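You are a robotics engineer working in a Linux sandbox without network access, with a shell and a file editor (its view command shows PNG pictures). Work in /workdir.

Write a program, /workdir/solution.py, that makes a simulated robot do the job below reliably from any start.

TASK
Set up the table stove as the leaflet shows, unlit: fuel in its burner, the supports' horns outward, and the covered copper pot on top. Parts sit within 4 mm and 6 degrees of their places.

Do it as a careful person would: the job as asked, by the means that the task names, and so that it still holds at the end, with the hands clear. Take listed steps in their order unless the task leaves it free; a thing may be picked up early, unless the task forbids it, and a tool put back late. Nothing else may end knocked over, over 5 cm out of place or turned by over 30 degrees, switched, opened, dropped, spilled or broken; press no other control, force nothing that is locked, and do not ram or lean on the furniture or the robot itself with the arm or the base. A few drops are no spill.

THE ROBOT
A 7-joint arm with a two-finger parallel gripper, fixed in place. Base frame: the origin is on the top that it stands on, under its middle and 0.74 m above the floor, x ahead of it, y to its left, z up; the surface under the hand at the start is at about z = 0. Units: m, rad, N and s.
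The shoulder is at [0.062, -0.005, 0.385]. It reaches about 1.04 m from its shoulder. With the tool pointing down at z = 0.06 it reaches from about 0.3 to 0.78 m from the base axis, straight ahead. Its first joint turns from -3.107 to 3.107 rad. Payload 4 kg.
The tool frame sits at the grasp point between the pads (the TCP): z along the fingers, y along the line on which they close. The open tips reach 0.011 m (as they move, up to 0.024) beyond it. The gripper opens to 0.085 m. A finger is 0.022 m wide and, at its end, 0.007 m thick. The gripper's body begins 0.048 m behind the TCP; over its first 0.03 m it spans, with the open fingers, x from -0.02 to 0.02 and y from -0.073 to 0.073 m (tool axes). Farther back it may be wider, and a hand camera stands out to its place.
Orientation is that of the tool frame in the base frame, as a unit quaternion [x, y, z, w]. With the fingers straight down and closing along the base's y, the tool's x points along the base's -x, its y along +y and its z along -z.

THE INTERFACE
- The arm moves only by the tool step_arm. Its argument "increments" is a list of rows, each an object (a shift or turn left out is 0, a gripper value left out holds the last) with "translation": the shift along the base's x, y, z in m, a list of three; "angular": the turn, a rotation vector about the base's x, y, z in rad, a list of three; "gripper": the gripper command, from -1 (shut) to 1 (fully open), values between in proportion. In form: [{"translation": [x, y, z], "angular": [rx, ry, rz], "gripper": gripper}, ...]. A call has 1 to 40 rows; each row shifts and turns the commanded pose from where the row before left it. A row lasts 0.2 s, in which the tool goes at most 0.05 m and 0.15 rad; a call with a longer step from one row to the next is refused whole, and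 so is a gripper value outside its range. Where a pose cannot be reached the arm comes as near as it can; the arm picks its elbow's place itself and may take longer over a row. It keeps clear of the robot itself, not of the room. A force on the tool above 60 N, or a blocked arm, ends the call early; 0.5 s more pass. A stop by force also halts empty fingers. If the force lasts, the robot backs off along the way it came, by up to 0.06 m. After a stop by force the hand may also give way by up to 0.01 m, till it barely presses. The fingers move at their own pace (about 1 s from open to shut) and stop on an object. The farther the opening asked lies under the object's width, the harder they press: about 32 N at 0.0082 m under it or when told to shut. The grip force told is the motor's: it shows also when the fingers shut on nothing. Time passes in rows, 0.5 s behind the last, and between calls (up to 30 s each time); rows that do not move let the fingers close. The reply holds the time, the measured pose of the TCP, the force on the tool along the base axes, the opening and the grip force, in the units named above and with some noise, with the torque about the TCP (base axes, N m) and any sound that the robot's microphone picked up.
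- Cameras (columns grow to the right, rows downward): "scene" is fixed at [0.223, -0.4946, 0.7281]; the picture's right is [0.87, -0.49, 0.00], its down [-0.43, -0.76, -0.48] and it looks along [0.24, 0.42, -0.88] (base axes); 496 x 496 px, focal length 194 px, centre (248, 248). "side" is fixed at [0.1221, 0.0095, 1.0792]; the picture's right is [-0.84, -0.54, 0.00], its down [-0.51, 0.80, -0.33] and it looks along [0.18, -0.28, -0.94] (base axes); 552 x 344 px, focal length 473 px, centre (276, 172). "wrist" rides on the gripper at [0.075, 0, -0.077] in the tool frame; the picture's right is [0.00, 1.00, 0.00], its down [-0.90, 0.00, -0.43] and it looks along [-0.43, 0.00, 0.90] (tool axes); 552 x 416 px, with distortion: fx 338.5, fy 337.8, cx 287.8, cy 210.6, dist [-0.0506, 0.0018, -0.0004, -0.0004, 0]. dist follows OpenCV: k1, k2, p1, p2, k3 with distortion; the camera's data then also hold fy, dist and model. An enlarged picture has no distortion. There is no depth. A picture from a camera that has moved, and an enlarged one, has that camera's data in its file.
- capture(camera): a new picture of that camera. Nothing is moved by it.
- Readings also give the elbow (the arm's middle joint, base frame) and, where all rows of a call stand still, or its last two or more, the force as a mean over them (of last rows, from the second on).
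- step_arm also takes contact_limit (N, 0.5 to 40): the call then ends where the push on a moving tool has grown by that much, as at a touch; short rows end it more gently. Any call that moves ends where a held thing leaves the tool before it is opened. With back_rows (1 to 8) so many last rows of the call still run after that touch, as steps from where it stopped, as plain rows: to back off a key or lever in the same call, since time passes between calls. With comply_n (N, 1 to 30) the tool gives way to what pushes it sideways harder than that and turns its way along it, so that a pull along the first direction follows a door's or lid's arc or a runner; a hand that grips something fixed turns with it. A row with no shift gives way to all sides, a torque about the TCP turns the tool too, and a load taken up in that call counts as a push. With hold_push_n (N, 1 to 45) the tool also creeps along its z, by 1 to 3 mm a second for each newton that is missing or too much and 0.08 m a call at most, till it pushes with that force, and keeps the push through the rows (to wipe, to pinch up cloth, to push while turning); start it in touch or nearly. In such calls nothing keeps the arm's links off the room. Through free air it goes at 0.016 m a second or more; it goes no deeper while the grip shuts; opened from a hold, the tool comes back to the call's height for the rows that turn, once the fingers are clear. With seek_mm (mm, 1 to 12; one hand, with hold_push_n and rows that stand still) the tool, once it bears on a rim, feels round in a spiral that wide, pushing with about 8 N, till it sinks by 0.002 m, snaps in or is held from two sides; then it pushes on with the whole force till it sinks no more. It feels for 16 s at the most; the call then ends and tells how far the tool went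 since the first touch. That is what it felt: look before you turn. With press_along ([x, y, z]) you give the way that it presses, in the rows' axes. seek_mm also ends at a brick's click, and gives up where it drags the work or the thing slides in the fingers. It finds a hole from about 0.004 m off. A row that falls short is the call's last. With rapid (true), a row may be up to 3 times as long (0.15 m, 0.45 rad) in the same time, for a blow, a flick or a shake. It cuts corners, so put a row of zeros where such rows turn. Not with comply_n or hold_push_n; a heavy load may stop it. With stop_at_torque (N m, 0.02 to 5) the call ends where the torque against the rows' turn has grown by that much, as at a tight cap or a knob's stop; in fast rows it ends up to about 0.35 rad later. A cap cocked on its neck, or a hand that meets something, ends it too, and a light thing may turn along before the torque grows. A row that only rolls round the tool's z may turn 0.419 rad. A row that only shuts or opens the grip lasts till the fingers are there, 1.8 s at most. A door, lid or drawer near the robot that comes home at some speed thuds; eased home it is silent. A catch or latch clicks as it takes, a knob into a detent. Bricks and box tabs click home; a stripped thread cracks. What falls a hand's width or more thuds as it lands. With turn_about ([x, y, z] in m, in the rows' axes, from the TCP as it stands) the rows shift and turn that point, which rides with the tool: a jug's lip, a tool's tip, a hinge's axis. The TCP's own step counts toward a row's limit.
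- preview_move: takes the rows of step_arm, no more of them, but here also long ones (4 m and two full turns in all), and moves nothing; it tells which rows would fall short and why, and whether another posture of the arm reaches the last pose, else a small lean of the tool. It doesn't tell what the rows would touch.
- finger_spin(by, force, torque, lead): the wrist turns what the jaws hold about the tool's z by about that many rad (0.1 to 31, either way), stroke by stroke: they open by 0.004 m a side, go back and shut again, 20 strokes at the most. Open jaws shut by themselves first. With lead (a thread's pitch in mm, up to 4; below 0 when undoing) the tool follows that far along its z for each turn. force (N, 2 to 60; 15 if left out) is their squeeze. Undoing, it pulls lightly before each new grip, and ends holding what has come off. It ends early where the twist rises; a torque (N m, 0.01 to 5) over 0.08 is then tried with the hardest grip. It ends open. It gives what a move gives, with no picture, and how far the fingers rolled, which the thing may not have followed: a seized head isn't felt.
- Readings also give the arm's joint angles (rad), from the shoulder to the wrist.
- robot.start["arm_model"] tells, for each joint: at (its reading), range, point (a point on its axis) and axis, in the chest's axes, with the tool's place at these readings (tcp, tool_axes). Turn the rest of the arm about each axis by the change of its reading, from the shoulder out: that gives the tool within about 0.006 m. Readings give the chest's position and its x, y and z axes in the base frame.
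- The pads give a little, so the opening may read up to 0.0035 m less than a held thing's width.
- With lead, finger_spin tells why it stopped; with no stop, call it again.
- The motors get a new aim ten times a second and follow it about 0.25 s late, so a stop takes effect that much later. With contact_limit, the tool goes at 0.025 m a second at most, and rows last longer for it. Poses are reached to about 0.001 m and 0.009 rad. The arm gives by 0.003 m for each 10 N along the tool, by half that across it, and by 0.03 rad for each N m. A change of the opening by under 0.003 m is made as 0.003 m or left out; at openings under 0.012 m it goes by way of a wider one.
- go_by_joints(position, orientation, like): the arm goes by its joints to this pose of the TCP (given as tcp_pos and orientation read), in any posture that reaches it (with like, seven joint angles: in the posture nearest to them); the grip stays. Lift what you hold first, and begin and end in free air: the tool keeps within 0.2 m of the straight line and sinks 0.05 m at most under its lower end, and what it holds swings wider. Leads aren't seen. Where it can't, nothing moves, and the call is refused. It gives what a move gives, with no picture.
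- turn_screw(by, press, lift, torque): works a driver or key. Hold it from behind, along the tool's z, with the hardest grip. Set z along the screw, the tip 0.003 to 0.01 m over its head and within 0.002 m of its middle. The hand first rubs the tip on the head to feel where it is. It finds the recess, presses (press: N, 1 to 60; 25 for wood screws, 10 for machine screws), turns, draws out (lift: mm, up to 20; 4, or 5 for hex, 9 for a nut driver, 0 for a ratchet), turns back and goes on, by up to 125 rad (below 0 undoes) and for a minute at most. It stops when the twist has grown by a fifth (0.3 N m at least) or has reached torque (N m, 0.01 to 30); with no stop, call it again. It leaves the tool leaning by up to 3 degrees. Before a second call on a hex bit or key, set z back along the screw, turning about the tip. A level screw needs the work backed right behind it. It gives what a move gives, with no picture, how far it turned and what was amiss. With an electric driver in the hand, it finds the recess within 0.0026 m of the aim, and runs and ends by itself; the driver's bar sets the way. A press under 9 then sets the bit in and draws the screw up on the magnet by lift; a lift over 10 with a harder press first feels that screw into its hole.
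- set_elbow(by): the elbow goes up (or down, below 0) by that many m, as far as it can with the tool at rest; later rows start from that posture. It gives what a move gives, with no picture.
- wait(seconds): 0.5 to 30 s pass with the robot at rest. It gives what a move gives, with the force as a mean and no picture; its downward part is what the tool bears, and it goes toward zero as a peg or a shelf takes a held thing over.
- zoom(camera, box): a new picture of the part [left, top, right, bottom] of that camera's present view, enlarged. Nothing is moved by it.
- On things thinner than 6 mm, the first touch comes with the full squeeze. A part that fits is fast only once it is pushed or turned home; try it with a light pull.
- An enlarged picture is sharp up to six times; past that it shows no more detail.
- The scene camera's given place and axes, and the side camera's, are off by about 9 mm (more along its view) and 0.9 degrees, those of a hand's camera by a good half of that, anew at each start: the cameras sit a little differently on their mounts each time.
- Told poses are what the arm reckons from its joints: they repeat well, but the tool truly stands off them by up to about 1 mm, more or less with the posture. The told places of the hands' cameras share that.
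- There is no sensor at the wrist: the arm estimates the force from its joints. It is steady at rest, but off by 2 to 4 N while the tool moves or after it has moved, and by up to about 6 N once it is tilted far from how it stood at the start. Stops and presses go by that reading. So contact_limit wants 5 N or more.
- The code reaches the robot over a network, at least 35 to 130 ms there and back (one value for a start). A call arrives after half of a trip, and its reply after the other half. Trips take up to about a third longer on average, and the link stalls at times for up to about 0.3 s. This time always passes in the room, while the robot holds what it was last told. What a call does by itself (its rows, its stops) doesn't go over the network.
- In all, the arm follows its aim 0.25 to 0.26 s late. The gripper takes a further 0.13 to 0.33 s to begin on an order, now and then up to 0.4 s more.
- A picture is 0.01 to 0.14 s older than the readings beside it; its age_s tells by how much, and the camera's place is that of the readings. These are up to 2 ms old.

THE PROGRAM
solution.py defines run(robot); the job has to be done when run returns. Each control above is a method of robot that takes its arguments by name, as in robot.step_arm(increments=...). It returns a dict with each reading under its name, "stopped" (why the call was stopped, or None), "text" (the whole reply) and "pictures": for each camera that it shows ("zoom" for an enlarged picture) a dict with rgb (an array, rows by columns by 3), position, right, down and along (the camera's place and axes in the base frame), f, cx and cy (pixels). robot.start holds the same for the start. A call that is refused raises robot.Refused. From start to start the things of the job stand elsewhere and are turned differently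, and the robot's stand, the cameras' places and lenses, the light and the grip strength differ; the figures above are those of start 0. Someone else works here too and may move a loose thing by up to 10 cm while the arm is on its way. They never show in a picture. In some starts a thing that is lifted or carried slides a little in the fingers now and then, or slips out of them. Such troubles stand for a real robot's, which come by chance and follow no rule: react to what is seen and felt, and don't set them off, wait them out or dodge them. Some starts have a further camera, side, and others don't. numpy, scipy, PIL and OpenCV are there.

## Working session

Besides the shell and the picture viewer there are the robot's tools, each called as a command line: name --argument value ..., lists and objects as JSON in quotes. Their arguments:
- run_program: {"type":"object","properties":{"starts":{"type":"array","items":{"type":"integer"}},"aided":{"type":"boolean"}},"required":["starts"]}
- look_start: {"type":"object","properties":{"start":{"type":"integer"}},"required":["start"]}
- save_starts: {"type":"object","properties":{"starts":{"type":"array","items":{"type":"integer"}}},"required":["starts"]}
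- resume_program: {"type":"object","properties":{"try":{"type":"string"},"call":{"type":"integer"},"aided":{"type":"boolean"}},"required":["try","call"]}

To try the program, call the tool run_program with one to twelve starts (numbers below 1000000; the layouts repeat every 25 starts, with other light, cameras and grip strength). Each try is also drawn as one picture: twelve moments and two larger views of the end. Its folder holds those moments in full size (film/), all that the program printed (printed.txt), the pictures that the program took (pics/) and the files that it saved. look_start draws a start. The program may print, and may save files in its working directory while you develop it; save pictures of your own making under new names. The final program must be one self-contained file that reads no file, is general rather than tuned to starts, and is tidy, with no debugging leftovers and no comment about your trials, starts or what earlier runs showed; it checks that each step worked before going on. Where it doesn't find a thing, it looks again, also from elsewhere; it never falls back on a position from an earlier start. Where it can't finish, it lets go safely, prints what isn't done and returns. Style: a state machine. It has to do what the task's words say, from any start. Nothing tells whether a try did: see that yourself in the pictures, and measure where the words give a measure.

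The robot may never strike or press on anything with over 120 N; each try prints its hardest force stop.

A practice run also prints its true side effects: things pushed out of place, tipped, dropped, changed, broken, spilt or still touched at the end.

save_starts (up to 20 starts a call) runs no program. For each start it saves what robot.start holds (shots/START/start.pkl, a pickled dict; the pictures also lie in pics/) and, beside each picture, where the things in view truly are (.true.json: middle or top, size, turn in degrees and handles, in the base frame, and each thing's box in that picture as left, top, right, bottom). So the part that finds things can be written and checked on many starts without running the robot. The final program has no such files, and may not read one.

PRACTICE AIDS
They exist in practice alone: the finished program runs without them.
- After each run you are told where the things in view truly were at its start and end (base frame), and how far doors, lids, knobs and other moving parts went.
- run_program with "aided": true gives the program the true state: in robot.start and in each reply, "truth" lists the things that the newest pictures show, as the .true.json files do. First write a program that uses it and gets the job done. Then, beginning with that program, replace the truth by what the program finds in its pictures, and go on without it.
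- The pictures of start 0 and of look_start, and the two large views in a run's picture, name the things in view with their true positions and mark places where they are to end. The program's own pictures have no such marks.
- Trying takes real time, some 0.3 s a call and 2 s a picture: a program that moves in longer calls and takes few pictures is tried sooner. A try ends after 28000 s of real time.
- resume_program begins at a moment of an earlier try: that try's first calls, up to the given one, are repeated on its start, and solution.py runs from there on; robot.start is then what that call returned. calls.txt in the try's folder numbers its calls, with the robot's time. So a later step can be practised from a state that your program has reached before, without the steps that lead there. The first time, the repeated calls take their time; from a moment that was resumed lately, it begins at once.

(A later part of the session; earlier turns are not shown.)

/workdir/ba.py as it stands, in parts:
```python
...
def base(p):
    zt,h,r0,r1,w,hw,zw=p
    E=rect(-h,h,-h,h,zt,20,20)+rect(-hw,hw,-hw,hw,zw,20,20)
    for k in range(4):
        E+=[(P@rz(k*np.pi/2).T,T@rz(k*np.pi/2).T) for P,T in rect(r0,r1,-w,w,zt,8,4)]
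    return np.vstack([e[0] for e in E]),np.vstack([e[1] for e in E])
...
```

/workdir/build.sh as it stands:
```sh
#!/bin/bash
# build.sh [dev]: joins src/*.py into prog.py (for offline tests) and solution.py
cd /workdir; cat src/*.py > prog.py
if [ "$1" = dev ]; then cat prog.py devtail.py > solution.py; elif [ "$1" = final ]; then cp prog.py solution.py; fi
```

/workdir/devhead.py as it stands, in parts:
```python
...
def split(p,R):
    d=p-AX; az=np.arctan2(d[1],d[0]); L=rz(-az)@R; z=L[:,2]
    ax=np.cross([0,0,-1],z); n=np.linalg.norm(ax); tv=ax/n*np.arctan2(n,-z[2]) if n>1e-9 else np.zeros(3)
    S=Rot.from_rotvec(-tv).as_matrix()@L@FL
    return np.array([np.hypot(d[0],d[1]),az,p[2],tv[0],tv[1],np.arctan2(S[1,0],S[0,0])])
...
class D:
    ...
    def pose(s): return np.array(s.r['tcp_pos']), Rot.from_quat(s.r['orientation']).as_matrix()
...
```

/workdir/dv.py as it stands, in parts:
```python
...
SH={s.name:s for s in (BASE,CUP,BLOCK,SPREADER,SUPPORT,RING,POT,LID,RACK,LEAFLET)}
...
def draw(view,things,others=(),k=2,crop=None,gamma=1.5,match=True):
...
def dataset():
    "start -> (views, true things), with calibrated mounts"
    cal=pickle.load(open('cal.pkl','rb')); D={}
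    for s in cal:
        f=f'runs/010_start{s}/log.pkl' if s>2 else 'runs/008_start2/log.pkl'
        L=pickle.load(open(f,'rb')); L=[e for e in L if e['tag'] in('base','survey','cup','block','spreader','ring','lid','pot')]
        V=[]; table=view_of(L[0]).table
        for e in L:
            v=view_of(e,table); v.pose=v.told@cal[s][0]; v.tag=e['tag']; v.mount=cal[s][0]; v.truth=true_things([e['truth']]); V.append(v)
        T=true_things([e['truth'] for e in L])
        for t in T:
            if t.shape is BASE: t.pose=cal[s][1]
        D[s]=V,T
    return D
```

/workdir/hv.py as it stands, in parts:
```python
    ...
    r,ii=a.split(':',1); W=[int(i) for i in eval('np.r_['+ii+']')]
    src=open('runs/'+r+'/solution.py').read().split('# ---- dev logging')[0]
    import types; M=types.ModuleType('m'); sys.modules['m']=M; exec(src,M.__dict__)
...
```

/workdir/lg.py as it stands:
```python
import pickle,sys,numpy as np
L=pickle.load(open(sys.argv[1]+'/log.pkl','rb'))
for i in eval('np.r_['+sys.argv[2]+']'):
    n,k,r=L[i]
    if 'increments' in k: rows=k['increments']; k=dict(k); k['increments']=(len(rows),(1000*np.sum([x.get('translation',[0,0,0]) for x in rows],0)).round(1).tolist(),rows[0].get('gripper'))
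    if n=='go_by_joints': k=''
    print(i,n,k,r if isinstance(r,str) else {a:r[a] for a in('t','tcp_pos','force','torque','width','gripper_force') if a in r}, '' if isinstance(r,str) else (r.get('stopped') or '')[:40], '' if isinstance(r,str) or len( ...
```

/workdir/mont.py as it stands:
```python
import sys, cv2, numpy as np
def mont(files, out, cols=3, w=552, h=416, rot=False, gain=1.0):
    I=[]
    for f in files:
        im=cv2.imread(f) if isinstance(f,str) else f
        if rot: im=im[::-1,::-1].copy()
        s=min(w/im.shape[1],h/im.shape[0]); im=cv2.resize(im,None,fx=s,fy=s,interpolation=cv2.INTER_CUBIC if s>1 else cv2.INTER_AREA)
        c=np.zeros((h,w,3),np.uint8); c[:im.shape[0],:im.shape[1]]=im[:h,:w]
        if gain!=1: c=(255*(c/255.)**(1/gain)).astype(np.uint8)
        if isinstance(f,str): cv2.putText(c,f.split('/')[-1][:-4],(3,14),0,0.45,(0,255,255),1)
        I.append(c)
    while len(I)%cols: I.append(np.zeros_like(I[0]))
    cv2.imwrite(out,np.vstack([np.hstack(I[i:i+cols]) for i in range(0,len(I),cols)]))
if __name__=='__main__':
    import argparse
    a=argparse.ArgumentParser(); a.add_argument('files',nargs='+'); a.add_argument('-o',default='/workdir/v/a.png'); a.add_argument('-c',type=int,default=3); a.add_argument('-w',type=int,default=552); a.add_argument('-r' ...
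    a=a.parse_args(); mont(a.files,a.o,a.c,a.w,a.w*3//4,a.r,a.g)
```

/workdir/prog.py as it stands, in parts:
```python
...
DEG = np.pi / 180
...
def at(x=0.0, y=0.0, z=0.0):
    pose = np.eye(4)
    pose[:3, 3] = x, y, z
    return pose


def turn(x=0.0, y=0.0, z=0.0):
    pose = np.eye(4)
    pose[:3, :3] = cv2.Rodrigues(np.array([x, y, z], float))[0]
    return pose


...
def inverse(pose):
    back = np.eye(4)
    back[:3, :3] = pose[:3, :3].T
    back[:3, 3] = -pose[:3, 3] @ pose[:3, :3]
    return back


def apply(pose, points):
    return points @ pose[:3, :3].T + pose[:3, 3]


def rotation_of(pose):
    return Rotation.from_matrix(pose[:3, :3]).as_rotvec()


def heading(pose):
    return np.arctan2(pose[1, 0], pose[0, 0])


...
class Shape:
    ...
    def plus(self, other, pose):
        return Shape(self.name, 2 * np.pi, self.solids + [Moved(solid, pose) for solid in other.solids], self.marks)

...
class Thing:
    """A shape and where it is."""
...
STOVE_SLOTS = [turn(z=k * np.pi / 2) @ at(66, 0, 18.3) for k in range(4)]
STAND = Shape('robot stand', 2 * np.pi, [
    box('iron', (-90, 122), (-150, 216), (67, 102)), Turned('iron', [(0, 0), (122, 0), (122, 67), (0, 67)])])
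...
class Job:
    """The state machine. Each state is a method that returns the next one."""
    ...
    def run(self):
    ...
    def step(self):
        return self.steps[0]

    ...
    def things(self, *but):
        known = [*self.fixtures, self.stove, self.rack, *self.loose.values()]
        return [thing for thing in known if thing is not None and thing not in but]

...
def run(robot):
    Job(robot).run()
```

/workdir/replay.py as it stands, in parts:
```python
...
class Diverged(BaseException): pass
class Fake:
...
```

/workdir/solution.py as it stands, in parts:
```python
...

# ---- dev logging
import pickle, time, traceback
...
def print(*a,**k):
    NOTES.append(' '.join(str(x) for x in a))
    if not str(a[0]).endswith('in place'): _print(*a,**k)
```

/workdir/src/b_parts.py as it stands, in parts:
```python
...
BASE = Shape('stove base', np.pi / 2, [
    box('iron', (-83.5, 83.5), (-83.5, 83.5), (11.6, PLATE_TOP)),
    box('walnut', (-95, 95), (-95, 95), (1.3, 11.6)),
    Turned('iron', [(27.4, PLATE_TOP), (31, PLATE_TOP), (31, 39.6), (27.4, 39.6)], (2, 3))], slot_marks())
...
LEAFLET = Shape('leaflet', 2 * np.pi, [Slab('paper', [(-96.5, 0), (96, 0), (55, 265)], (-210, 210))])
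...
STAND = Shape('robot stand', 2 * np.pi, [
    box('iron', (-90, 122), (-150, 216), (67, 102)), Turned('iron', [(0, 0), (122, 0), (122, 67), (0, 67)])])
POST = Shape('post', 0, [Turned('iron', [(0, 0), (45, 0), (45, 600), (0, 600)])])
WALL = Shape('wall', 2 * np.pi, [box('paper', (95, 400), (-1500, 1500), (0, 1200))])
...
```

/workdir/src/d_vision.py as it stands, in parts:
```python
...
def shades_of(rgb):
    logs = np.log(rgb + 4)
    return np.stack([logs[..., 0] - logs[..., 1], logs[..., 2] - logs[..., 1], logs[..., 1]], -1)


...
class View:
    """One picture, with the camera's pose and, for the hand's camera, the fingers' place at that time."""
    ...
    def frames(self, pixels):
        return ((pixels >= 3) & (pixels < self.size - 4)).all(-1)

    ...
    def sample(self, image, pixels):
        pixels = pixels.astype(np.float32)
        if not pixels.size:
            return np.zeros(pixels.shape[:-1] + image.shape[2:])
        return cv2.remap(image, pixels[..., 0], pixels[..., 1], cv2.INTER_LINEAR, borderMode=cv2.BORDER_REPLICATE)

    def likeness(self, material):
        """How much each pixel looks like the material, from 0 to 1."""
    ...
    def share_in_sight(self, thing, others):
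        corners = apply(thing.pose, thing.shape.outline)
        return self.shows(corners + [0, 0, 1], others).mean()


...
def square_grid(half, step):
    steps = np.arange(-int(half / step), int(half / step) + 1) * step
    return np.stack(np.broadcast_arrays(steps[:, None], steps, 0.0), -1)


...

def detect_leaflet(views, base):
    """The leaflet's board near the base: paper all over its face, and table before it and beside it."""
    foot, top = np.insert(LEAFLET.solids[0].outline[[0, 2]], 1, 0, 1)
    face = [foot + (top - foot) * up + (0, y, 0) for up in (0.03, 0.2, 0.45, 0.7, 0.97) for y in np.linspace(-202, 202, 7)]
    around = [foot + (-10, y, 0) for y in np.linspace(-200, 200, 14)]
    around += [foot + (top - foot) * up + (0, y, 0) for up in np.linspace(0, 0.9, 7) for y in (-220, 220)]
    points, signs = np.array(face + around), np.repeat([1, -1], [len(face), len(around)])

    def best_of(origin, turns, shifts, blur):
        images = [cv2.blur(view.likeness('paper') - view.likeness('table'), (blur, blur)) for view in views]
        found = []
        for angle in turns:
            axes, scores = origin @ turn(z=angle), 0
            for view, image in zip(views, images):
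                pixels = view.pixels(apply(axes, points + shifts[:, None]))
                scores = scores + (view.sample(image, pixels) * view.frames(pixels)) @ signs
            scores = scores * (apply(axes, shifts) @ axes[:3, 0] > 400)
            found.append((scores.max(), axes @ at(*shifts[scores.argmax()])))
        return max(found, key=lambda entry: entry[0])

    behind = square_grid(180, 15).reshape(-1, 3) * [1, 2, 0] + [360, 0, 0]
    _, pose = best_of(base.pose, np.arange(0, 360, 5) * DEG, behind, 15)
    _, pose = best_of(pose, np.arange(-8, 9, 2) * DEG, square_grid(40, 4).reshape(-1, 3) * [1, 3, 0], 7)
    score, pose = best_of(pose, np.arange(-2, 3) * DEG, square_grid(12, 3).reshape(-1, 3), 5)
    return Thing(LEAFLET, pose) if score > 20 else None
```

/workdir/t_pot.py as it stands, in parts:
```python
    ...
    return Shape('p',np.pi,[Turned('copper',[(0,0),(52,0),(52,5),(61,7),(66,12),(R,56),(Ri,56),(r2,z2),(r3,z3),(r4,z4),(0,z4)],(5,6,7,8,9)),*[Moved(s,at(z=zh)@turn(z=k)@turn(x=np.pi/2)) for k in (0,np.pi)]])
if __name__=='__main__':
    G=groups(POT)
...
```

View /workdir/v/a.png

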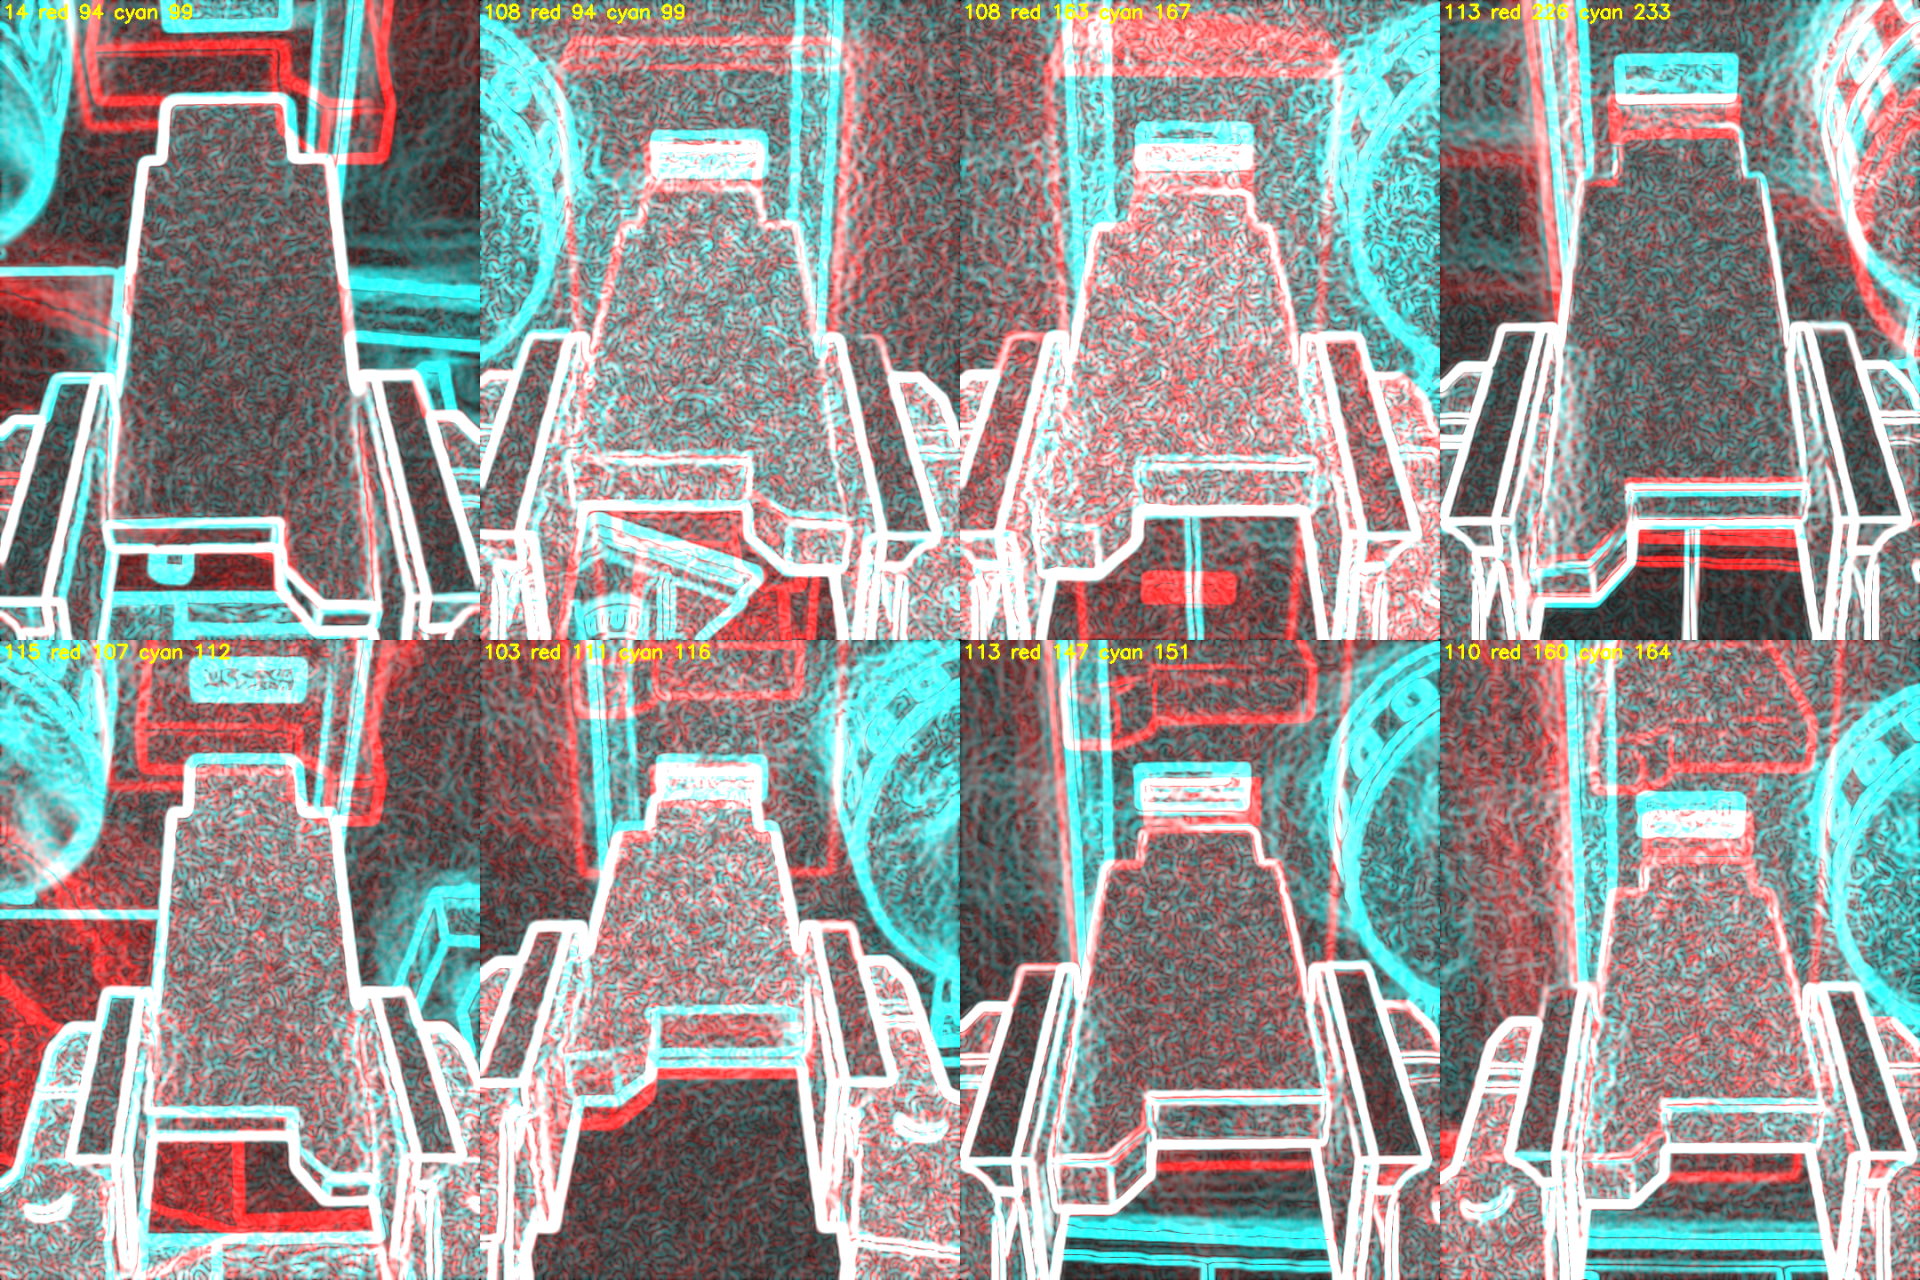

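```bash
cd /workdir && cat > rp.py <<'E'
"rp.py RUN:i,j ... : replays runs with their own solution.py and draws the known things on these captures"
from dv import *
import prog, replay, types, io, contextlib
def module_of(run):
    src=open('runs/'+run+'/solution.py').read().split('# ---- dev logging')[0]
    M=types.ModuleType('m'); sys.modules['m']=M; exec(src,M.__dict__); return M
def replay_run(run,wanted=(),M=None,stop=True,k=1,gamma=1.7,verbose=False):
    M=M or module_of(run)
    log=pickle.load(open('runs/'+run+'/log.pkl','rb')); F=replay.Fake(log,False); ims={}
    class Spy:
        start=F.start; Refused=F.Refused
        def __getattr__(s,name):
            f=getattr(F,name)
            def call(**kw):
                if F.i in wanted:
                    T=[t for t in job.things()+[job.part if job.hold is not None else None] if t is not None and t.shape.name not in ('wall','robot stand','post','leaflet')]
                    ims[F.i]=draw(job.views[-1],T,k=k,gamma=gamma); cv2.putText(ims[F.i],run[4:]+' #'+str(F.i),(3,14),0,.5,(0,255,255))
                    if verbose: print(F.i,[(t.shape.name,t.pose[:3,3].round().tolist(),round(t.pose[2,2],1)) for t in T],file=sys.stderr)
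                if wanted and stop and F.i>=max(wanted): raise replay.Diverged('done')
                return f(**kw)
            return call
    job=M.Job(Spy()); job.F=F
    try:
        with contextlib.redirect_stdout(io.StringIO()): job.run()
    except replay.Diverged as e: print('replay ends:',e)
    return job,ims,log
if __name__=='__main__':
    I=[]
    for a in sys.argv[1:]:
        r,ii=a.split(':',1); I+=list(replay_run(r,[int(i) for i in eval('np.r_['+ii+']')],verbose=True)[1].values())
    mont(I,'v/a.png',3,552,416)
E
for s in 107 112 103 109; do echo $s $(grep -n capture runs/014_start$s/calls.txt | cut -d: -f2 | cut -d' ' -f1 | tail -9); done
```

```text
107 10 13 15 17 19 23 26 29 35
112 8 10 13 15 17 19 22 25 29
103 116 118 120 129 132 135 143 145 147
109 161 167 171 174 181 184 187 189 191
```

```bash
cd /workdir && python3 rp.py 014_start107:29,35 014_start112:8,10,25,29 014_start103:135,143,147 014_start109:181,187,191 2>&1 | cut -c1-420
```

```text
29 [('stove base', [455.0, 121.0, 0.0], np.float64(1.0)), ('support holder', [666.0, 95.0, 0.0], np.float64(1.0)), ('copper pot', [699.0, 312.0, 0.0], np.float64(1.0)), ('wooden pot lid', [145.0, 550.0, 0.0], np.float64(1.0)), ('trivet ring', [219.0, 274.0, 0.0], np.float64(1.0)), ('flame spreader', [314.0, 487.0, 0.0], np.float64(1.0)), ('fuel block', [404.0, 273.0, 0.0], np.float64(1.0)), ('fuel cup', [240.0, 126.0
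35 [('stove base', [455.0, 121.0, 0.0], np.float64(1.0)), ('support holder', [666.0, 95.0, 0.0], np.float64(1.0)), ('copper pot', [699.0, 312.0, 0.0], np.float64(1.0)), ('wooden pot lid', [145.0, 550.0, 0.0], np.float64(1.0)), ('trivet ring', [220.0, 273.0, 0.0], np.float64(1.0)), ('flame spreader', [314.0, 487.0, 0.0], np.float64(1.0)), ('fuel block', [406.0, 273.0, 0.0], np.float64(1.0)), ('fuel cup', [238.0, 124.0
8 [('stove base', [410.0, 146.0, 0.0], np.float64(1.0))]
10 [('stove base', [410.0, 146.0, 0.0], np.float64(1.0))]
25 [('stove base', [408.0, 153.0, 0.0], np.float64(1.0)), ('support holder', [744.0, 183.0, 0.0], np.float64(1.0)), ('copper pot', [733.0, 365.0, 0.0], np.float64(1.0)), ('wooden pot lid', [115.0, 470.0, 0.0], np.float64(1.0)), ('trivet ring', [162.0, 276.0, 0.0], np.float64(1.0))]
29 [('stove base', [408.0, 153.0, 0.0], np.float64(1.0)), ('support holder', [744.0, 183.0, 0.0], np.float64(1.0)), ('copper pot', [733.0, 365.0, 0.0], np.float64(1.0)), ('wooden pot lid', [116.0, 470.0, 0.0], np.float64(1.0)), ('trivet ring', [163.0, 277.0, 0.0], np.float64(1.0)), ('fuel cup', [355.0, 123.0, 59.0], np.float64(0.0))]
135 [('stove base', [315.0, -442.0, 0.0], np.float64(1.0)), ('support holder', [106.0, -598.0, 0.0], np.float64(1.0)), ('copper pot', [362.0, -732.0, 0.0], np.float64(1.0)), ('wooden pot lid', [543.0, -69.0, 0.0], np.float64(1.0)), ('trivet ring', [256.0, -162.0, 0.0], np.float64(1.0))]
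143 [('stove base', [315.0, -442.0, 0.0], np.float64(1.0)), ('support holder', [106.0, -597.0, 0.0], np.float64(1.0)), ('copper pot', [362.0, -732.0, 0.0], np.float64(1.0)), ('wooden pot lid', [543.0, -69.0, 0.0], np.float64(1.0)), ('trivet ring', [256.0, -162.0, 0.0], np.float64(1.0))]
147 [('stove base', [315.0, -442.0, 0.0], np.float64(1.0)), ('support holder', [105.0, -597.0, 0.0], np.float64(1.0)), ('copper pot', [361.0, -733.0, 0.0], np.float64(1.0)), ('wooden pot lid', [543.0, -69.0, 0.0], np.float64(1.0)), ('trivet ring', [256.0, -163.0, 0.0], np.float64(1.0)), ('pot support', [383.0, -355.0, 37.0], np.float64(0.0))]
181 [('stove base', [300.0, -143.0, 0.0], np.float64(1.0)), ('support holder', [87.0, -293.0, 0.0], np.float64(1.0)), ('copper pot', [341.0, -477.0, 0.0], np.float64(1.0)), ('wooden pot lid', [511.0, 211.0, 0.0], np.float64(1.0)), ('trivet ring', [224.0, 201.0, 0.0], np.float64(1.0))]
187 [('stove base', [300.0, -143.0, 0.0], np.float64(1.0)), ('support holder', [86.0, -291.0, 0.0], np.float64(1.0)), ('copper pot', [341.0, -477.0, 0.0], np.float64(1.0)), ('wooden pot lid', [511.0, 211.0, 0.0], np.float64(1.0)), ('trivet ring', [224.0, 201.0, 0.0], np.float64(1.0))]
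191 [('stove base', [300.0, -143.0, 0.0], np.float64(1.0)), ('support holder', [86.0, -291.0, 0.0], np.float64(1.0)), ('copper pot', [341.0, -477.0, 0.0], np.float64(1.0)), ('wooden pot lid', [512.0, 213.0, 0.0], np.float64(1.0)), ('trivet ring', [224.0, 203.0, 0.0], np.float64(1.0)), ('pot support', [570.0, 52.0, 37.0], np.float64(0.0))]
replay ends: done
replay ends: done
replay ends: done
replay ends: done
```

View /workdir/v/a.png

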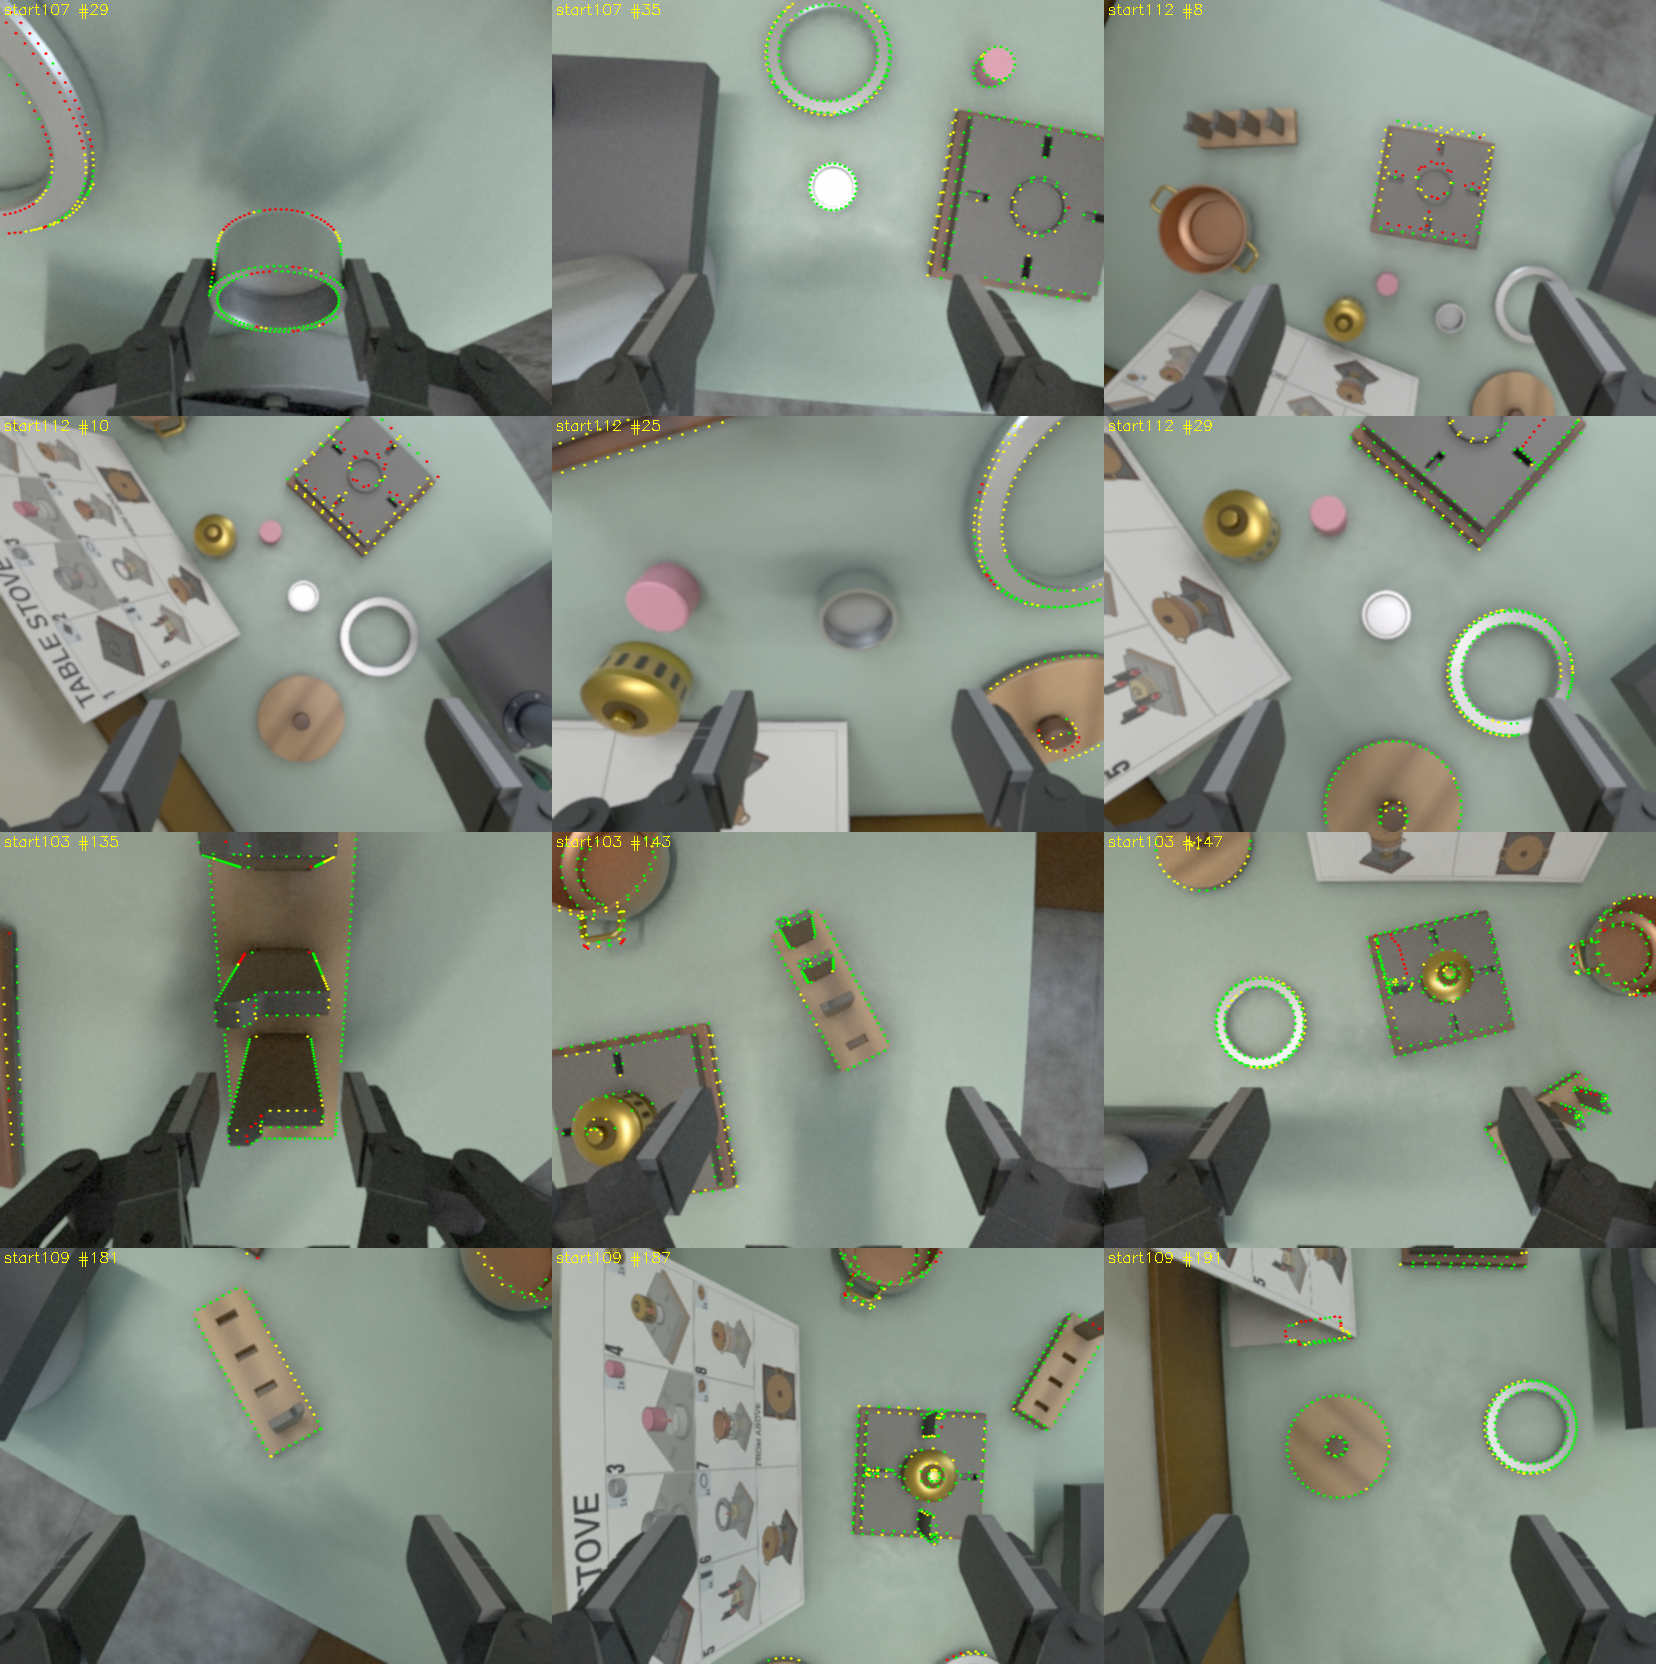

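```bash
cd /workdir && cat > snap.py <<'E'
"snap.py RUN..: replays the runs and pickles the job's state at each capture -> snaps/RUN.pkl"
from rp import *
import os,copy
os.makedirs('snaps',exist_ok=True)
for run in sys.argv[1:]:
    M=module_of(run); log=pickle.load(open('runs/'+run+'/log.pkl','rb')); F=replay.Fake(log,False); out=[]
    look=M.Job.look
    def parts(t):
        ex=[]; sh=t.shape
        for s in sh.solids:
            if isinstance(s,M.Moved):
                for S in (M.CUP,M.BLOCK,M.SPREADER,M.SUPPORT,M.RING,M.POT,M.LID):
                    if s.solid is S.solids[0]: ex.append((S.name,s.pose))
        return sh.name,t.pose.copy(),ex
    def g(s):
        v=look(s); fr=sys._getframe(1); caller=fr.f_code.co_name
        if caller=='look_at': caller=fr.f_back.f_code.co_name
        out.append(dict(i=F.i,state=caller,pic=log[F.i][2]['pictures']['wrist'],tool=s.arm.pose,width=s.arm.width,mount=s.mount,table=s.table,step=s.step.shape.name,
            things=[parts(t) for t in s.things()],hold=s.hold,first=not s.hold_match,part=None if s.part is None else s.part.pose.copy(),truth=log[F.i][2].get('truth'),joints=s.arm.joints))
        return v
    M.Job.look=g
    try:
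        with contextlib.redirect_stdout(io.StringIO()): M.Job(F).run()
    except replay.Diverged as e: print(run,'ends',e)
    pickle.dump(out,open(f'snaps/{run}.pkl','wb'))
E
cat >> dv.py <<'E'
SH.update({s.name:s for s in (STAND,POST,WALL)})
def thing_of(t):
    s=SH[t[0]]
    for n,p in t[2]: s=s.plus(SH[n],p)
    return Thing(s,t[1])
def snap_view(e,mount=None): return View(e['pic'],e['table'],e['mount'] if mount is None else mount,e['tool'],e['width'])
def snaps(run): return pickle.load(open(f'snaps/{run}.pkl','rb'))
def six(T): return np.r_[T[:3,3],rotation_of(T)/DEG].round(1)
E
R=$(ls runs | grep -E "^01[34]" | grep -v 013_start11); (python3 snap.py $(echo "$R" | sed -n '1~2p') > s1.log 2>&1 &  python3 snap.py $(echo "$R" | sed -n '2~2p') > s2.log 2>&1; wait); cat s1.log s2.log; ls snaps
```

```text
013_start14.pkl
013_start22.pkl
013_start4.pkl
013_start5.pkl
013_start6.pkl
014_start101.pkl
014_start103.pkl
014_start107.pkl
014_start108.pkl
014_start109.pkl
014_start11.pkl
014_start110.pkl
014_start112.pkl
014_start113.pkl
014_start115.pkl
014_start116.pkl
014_start14.pkl
```

```bash
cd /workdir && cat > t.py <<'E'
from dv import *
import glob,json,os
def truth(n):
    out={}
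    for f in glob.glob(f'shots/{n%25}/pics/*.true.json'):
        for t in json.load(open(f))['things']: out[t['name']]=t
    return out
for f in sorted(glob.glob('snaps/*.pkl')):
    run=os.path.basename(f)[:-4]; S=snaps(run); e=[e for e in S if any(t[0]=='leaflet' for t in e['things'])][0]
    p=[t[1] for t in e['things'] if t[0]=='leaflet'][0]; t=truth(int(run.split('start')[1])).get('leaflet')
    print(run,p[:2,3].round(),round(heading(p)/DEG),t and (t['centre'],t['yaw']+90))
E
python3 t.py
```

```text
013_start14 [-175. -620.] -133 None
013_start22 [766.  45.] 45 None
013_start4 [458. 572.] 89 ([0.46, 0.574, 0.133], 90.0)
013_start5 [ 574. -157.] -1 ([0.574, -0.16, 0.133], 0.0)
013_start6 [607. 184.] 44 ([0.608, 0.187, 0.133], 45.0)
014_start101 [ 339. -568.] -92 ([0.337, -0.567, 0.133], 270.0)
014_start103 [ 571. -461.] 1 None
014_start107 [596. 533.] 91 None
014_start108 [499. 567.] 91 ([0.5, 0.567, 0.133], 90.0)
014_start109 [ 570. -164.] 0 ([0.574, -0.16, 0.133], 0.0)
014_start11 [ 508. -549.] -2 ([0.509, -0.543, 0.133], -3.0)
014_start110 [ 575. -460.] 0 ([0.574, -0.46, 0.133], 0.0)
014_start112 [491. 406.] 84 None
014_start113 [457. 570.] 89 None
014_start115 [-147. -651.] -137 ([-0.15, -0.648, 0.133], 223.0)
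014_start116 [529. 518.] 88 ([0.533, 0.516, 0.133], 88.0)
014_start14 [-176. -621.] -134 None
```

```bash
cd /workdir && cat > t.py <<'E'
from dv import *
S=snaps('014_start112'); m=S[-1]['mount']; V=[snap_view(e,m) for e in S[:8]]
lf=[thing_of(t) for t in S[-1]['things'] if t[0]=='leaflet']
I=[]
for v in V:
    I.append(draw(v,lf,k=1)); print(v.table)
for v in V:
    I.append((255*np.stack([v.likeness('paper')*0,v.likeness('table'),v.likeness('paper')],-1)).astype(np.uint8))
mont(I,'v/a.png',4,460,347)
s=shades_of(cv2.blur(V[3].rgb,(9,9))); print(s[210,190]-V[3].table,s[250,110]-V[3].table, s[400,30]-V[3].table)
E
python3 t.py && echo ok
```

```text
[-0.15 -0.1   4.84]
[-0.15 -0.09  4.83]
[-0.15 -0.1   4.77]
[-0.14 -0.1   4.82]
[-0.15 -0.09  4.96]
[-0.16 -0.09  4.86]
[-0.15 -0.09  4.96]
[-0.16 -0.09  4.89]
[0.14 0.07 0.23] [0.14 0.07 0.15] [ 0.14 -0.05 -0.07]
ok
```

View /workdir/v/a.png

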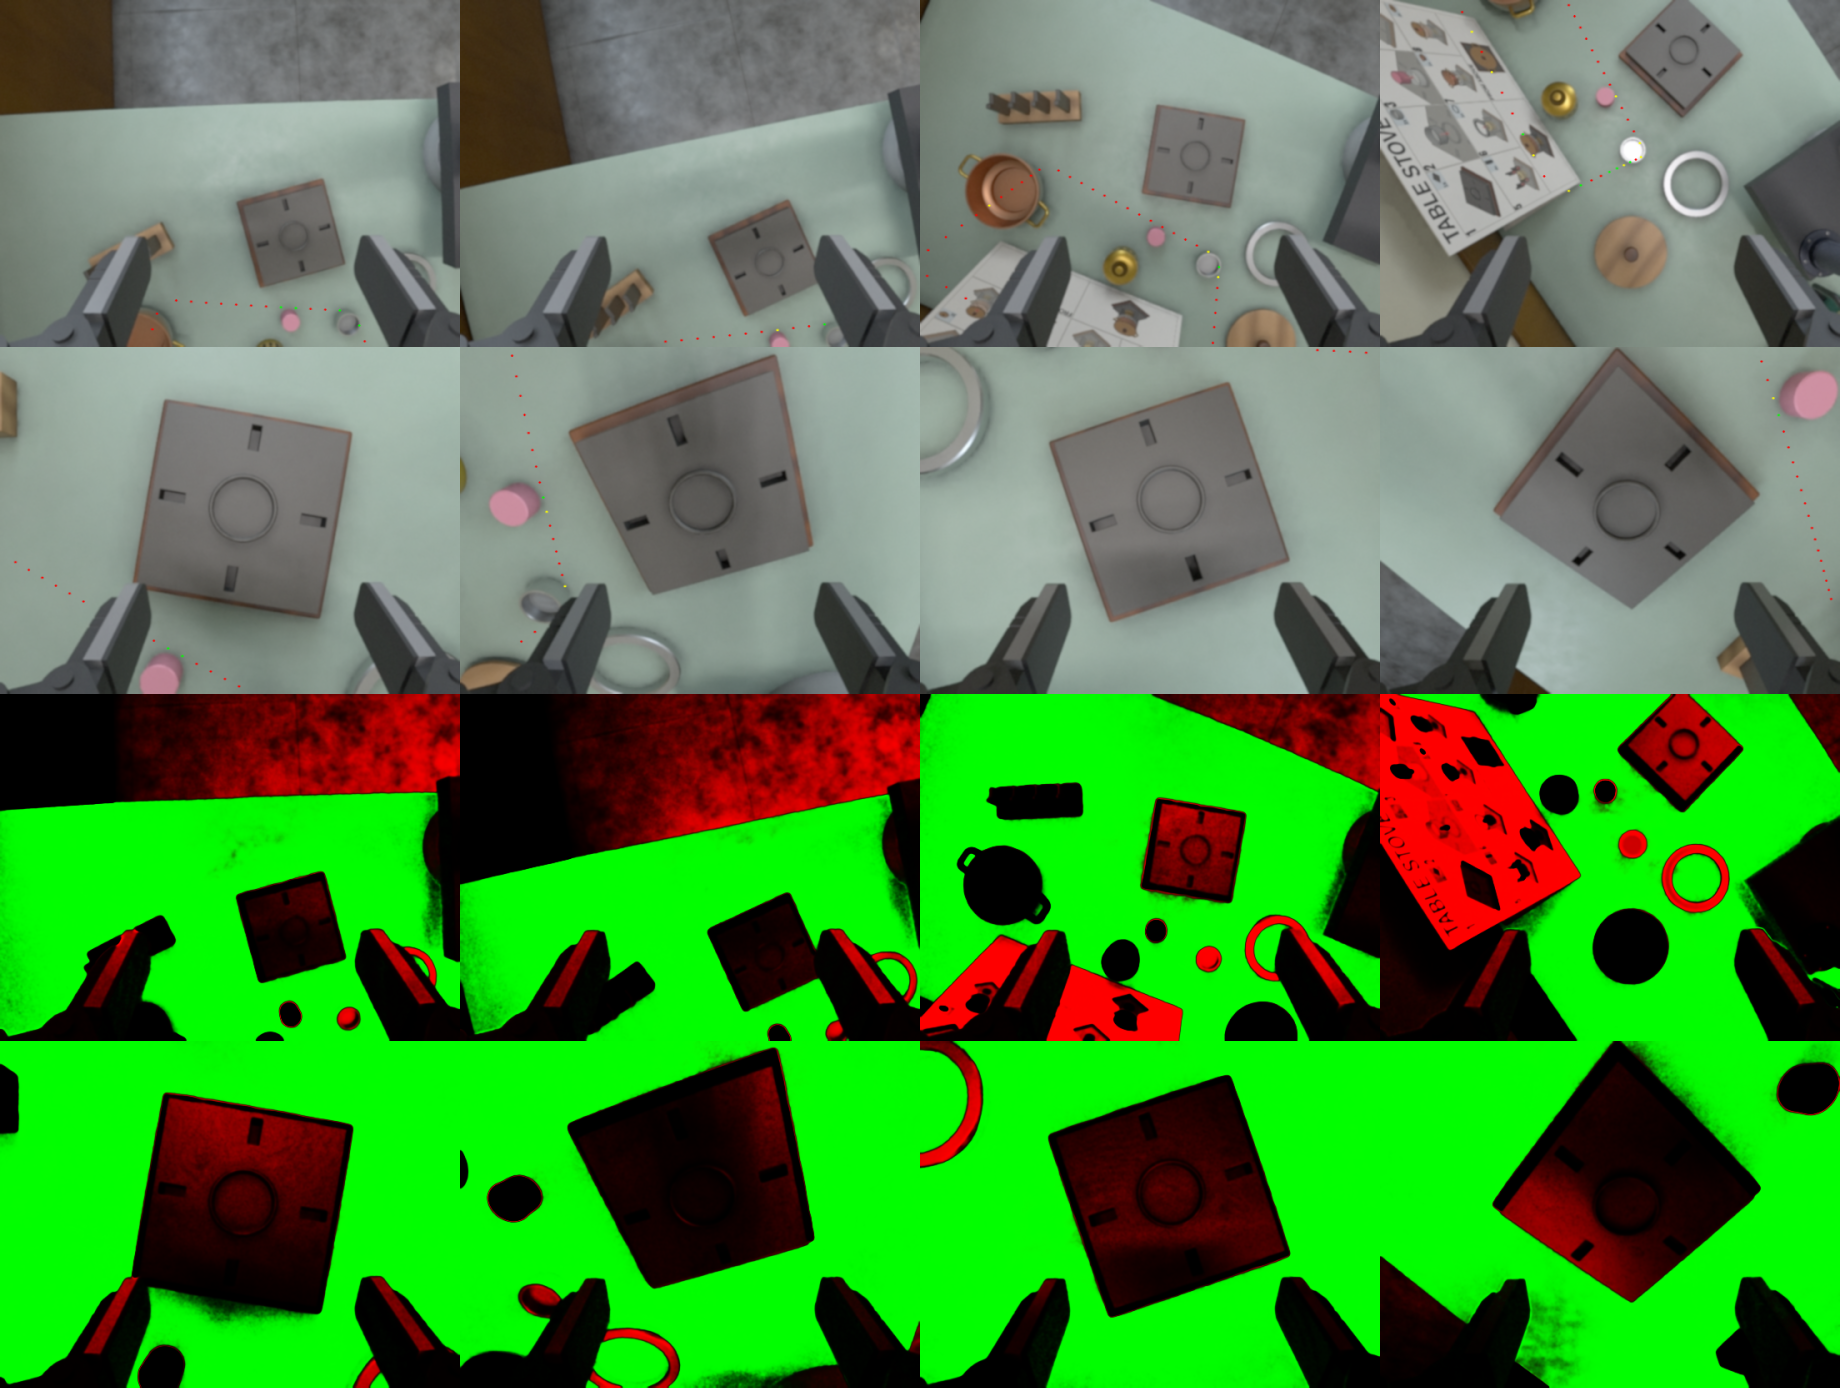

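```bash
cd /workdir && python3 - <<'E'
s=open('src/d_vision.py').read()
a=s.index('def detect_leaflet')
s=s[:a]+'''def detect_leaflet(views, base):
    """The leaflet's board near the base: paper all over its face, and none before it or beside it."""
    foot, top = np.insert(LEAFLET.solids[0].outline[[0, 2]], 1, 0, 1)
    face = [foot + (top - foot) * up + (0, y, 0) for up in (0.03, 0.2, 0.45, 0.7, 0.97) for y in np.linspace(-202, 202, 7)]
    around = [foot + (-10, y, 0) for y in np.linspace(-200, 200, 14)]
    around += [foot + (top - foot) * up + (0, y, 0) for up in np.linspace(0, 0.9, 7) for y in (-220, 220)]
    points = np.array(face + around)
    worth = np.repeat([(1, -2), (-1, 0.1)], [len(face), len(around)], 0)

    def best_of(origin, turns, shifts, blur):
        images = [cv2.blur(np.dstack([view.likeness('paper'), view.likeness('table')]), (blur, blur)) for view in views]
        found = []
        for angle in turns:
            axes, scores = origin @ turn(z=angle), 0
            for view, image in zip(views, images):
                pixels = view.pixels(apply(axes, points + shifts[:, None]))
                scores = scores + ((view.sample(image, pixels) * worth).sum(-1) * view.frames(pixels)).sum(-1)
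            scores = np.where(apply(axes, shifts) @ axes[:3, 0] > 400, scores, 0)
            found.append((scores.max(), axes @ at(*shifts[scores.argmax()])))
        return max(found, key=lambda entry: entry[0])

    behind = square_grid(200, 15).reshape(-1, 3) * [1, 2, 0] + [360, 0, 0]
    _, pose = best_of(base.pose, np.arange(0, 360, 5) * DEG, behind, 15)
    _, pose = best_of(pose, np.arange(-8, 9, 2) * DEG, square_grid(40, 4).reshape(-1, 3) * [1, 3, 0], 7)
    score, pose = best_of(pose, np.arange(-2, 3) * DEG, square_grid(12, 3).reshape(-1, 3), 5)
    detect_leaflet.score = score
    return Thing(LEAFLET, pose) if score > 10 else None
'''
open('src/d_vision.py','w').write(s)
E
./build.sh; cat > t_leaf.py <<'E'
from dv import *
import glob,os
for f in sorted(glob.glob('snaps/*.pkl')):
    run=os.path.basename(f)[:-4]; S=snaps(run); e=S[-1]; V=[snap_view(x,e['mount']) for x in S[:8]]
    old=[t[1] for t in e['things'] if t[0]=='leaflet'][0]; base=[Thing(BASE,t[1]) for t in e['things'] if t[0]=='stove base'][0]
    t=time.time(); L=detect_leaflet(V,base); t=time.time()-t
    print(run,six(inverse(old)@L.pose)[[0,1,5]],'score %.0f'%detect_leaflet.score,'in base',six(inverse(L.pose)@base.pose)[[0,1,5]],'sight',max(v.share_in_sight(L,[]) for v in V).round(2),'%.1fs'%t)
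E
python3 t_leaf.py; python3 lg.py runs/014_start115 202:208
```

```text
013_start14 [ 0.1 -0.  -1. ] score 67 in base [-248.    52.7    1. ] sight 0.64 3.5s
013_start22 [0. 0. 0.] score 67 in base [-240.    -1.2    1. ] sight 0.58 3.6s
013_start4 [-1.6  0.8  0. ] score 82 in base [-233.4   80.5   13. ] sight 0.55 3.5s
013_start5 [-0.   0.4  0. ] score 102 in base [-232.9   15.6    2. ] sight 0.81 3.5s
013_start6 [ 1.9  0.6 -0. ] score 119 in base [-232.1   67.4   11. ] sight 0.9 3.9s
014_start101 [1.  0.1 0. ] score 93 in base [-222.3   14.1    1. ] sight 0.66 3.5s
014_start103 [ 3.9 -3.  -1. ] score 63 in base [-260.2   19.5   13. ] sight 0.6 3.7s
014_start107 [ 6. -3.  0.] score 51 in base [-415.6  151.3   -6. ] sight 0.54 3.9s
014_start108 [-0. -4. -1.] score 64 in base [-218.6   71.7   -3. ] sight 0.55 3.9s
014_start109 [1.  0.1 0. ] score 85 in base [-271.3   19.2   -4. ] sight 0.75 4.0s
014_start11 [3.  0.5 0. ] score 91 in base [-252.9   57.1    7. ] sight 0.63 4.0s
014_start110 [0. 0. 0.] score 72 in base [-274.5   25.4    1. ] sight 0.63 4.1s
014_start112 [170.4  -2.3   6. ] score 39 in base [-421.7  103.8   13. ] sight 0.72 4.1s
014_start113 [-1. -6. -0.] score 82 in base [-277.   45.    5.] sight 0.52 4.0s
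014_start115 [3.  0.5 0. ] score 88 in base [-247.9   24.1    2. ] sight 0.55 4.0s
014_start116 [ 2.1  0.1 -0. ] score 82 in base [-231.8   45.1    8. ] sight 0.51 3.9s
014_start14 [-1. -0.  0.] score 67 in base [-248.    52.7    1. ] sight 0.64 4.1s
202 capture {'camera': 'wrist'} {}  
203 step_arm {'increments': (1, [0, 0, 0], -1.0)} {'t': 277.8, 'tcp_pos': [0.3056, -0.612, 0.0255], 'force': [-0.3, 2.4, 0.2], 'torque': [-0.48, -0.29, 0.06], 'width': 0.0176, 'gripper_force': 31.9}  
204 step_arm {'increments': (4, [0.0, 0.0, 35.0], None)} {'t': 279.1, 'tcp_pos': [0.3059, -0.6113, 0.0611], 'force': [1.0, 1.6, -3.6], 'torque': [-0.27, 0.21, -0.07], 'width': 0.0176, 'gripper_force': 32.2}  
205 capture {'camera': 'wrist'} {}  
206 go_by_joints  {'t': 282.1, 'tcp_pos': [0.3061, -0.6106, 0.1481], 'force': [0.4, 2.0, -2.5], 'torque': [-0.35, 0.07, -0.08], 'width': 0.0176, 'gripper_force': 31.4}  
207 go_by_joints  {'t': 283.5, 'tcp_pos': [0.2342, -0.6134, 0.153], 'force': [-3.1, -1.5, -0.6], 'torque': [0.2, -0.33, -0.13], 'width': 0.0, 'gripper_force': 24.0} the held thing left the tool; the comman 
```

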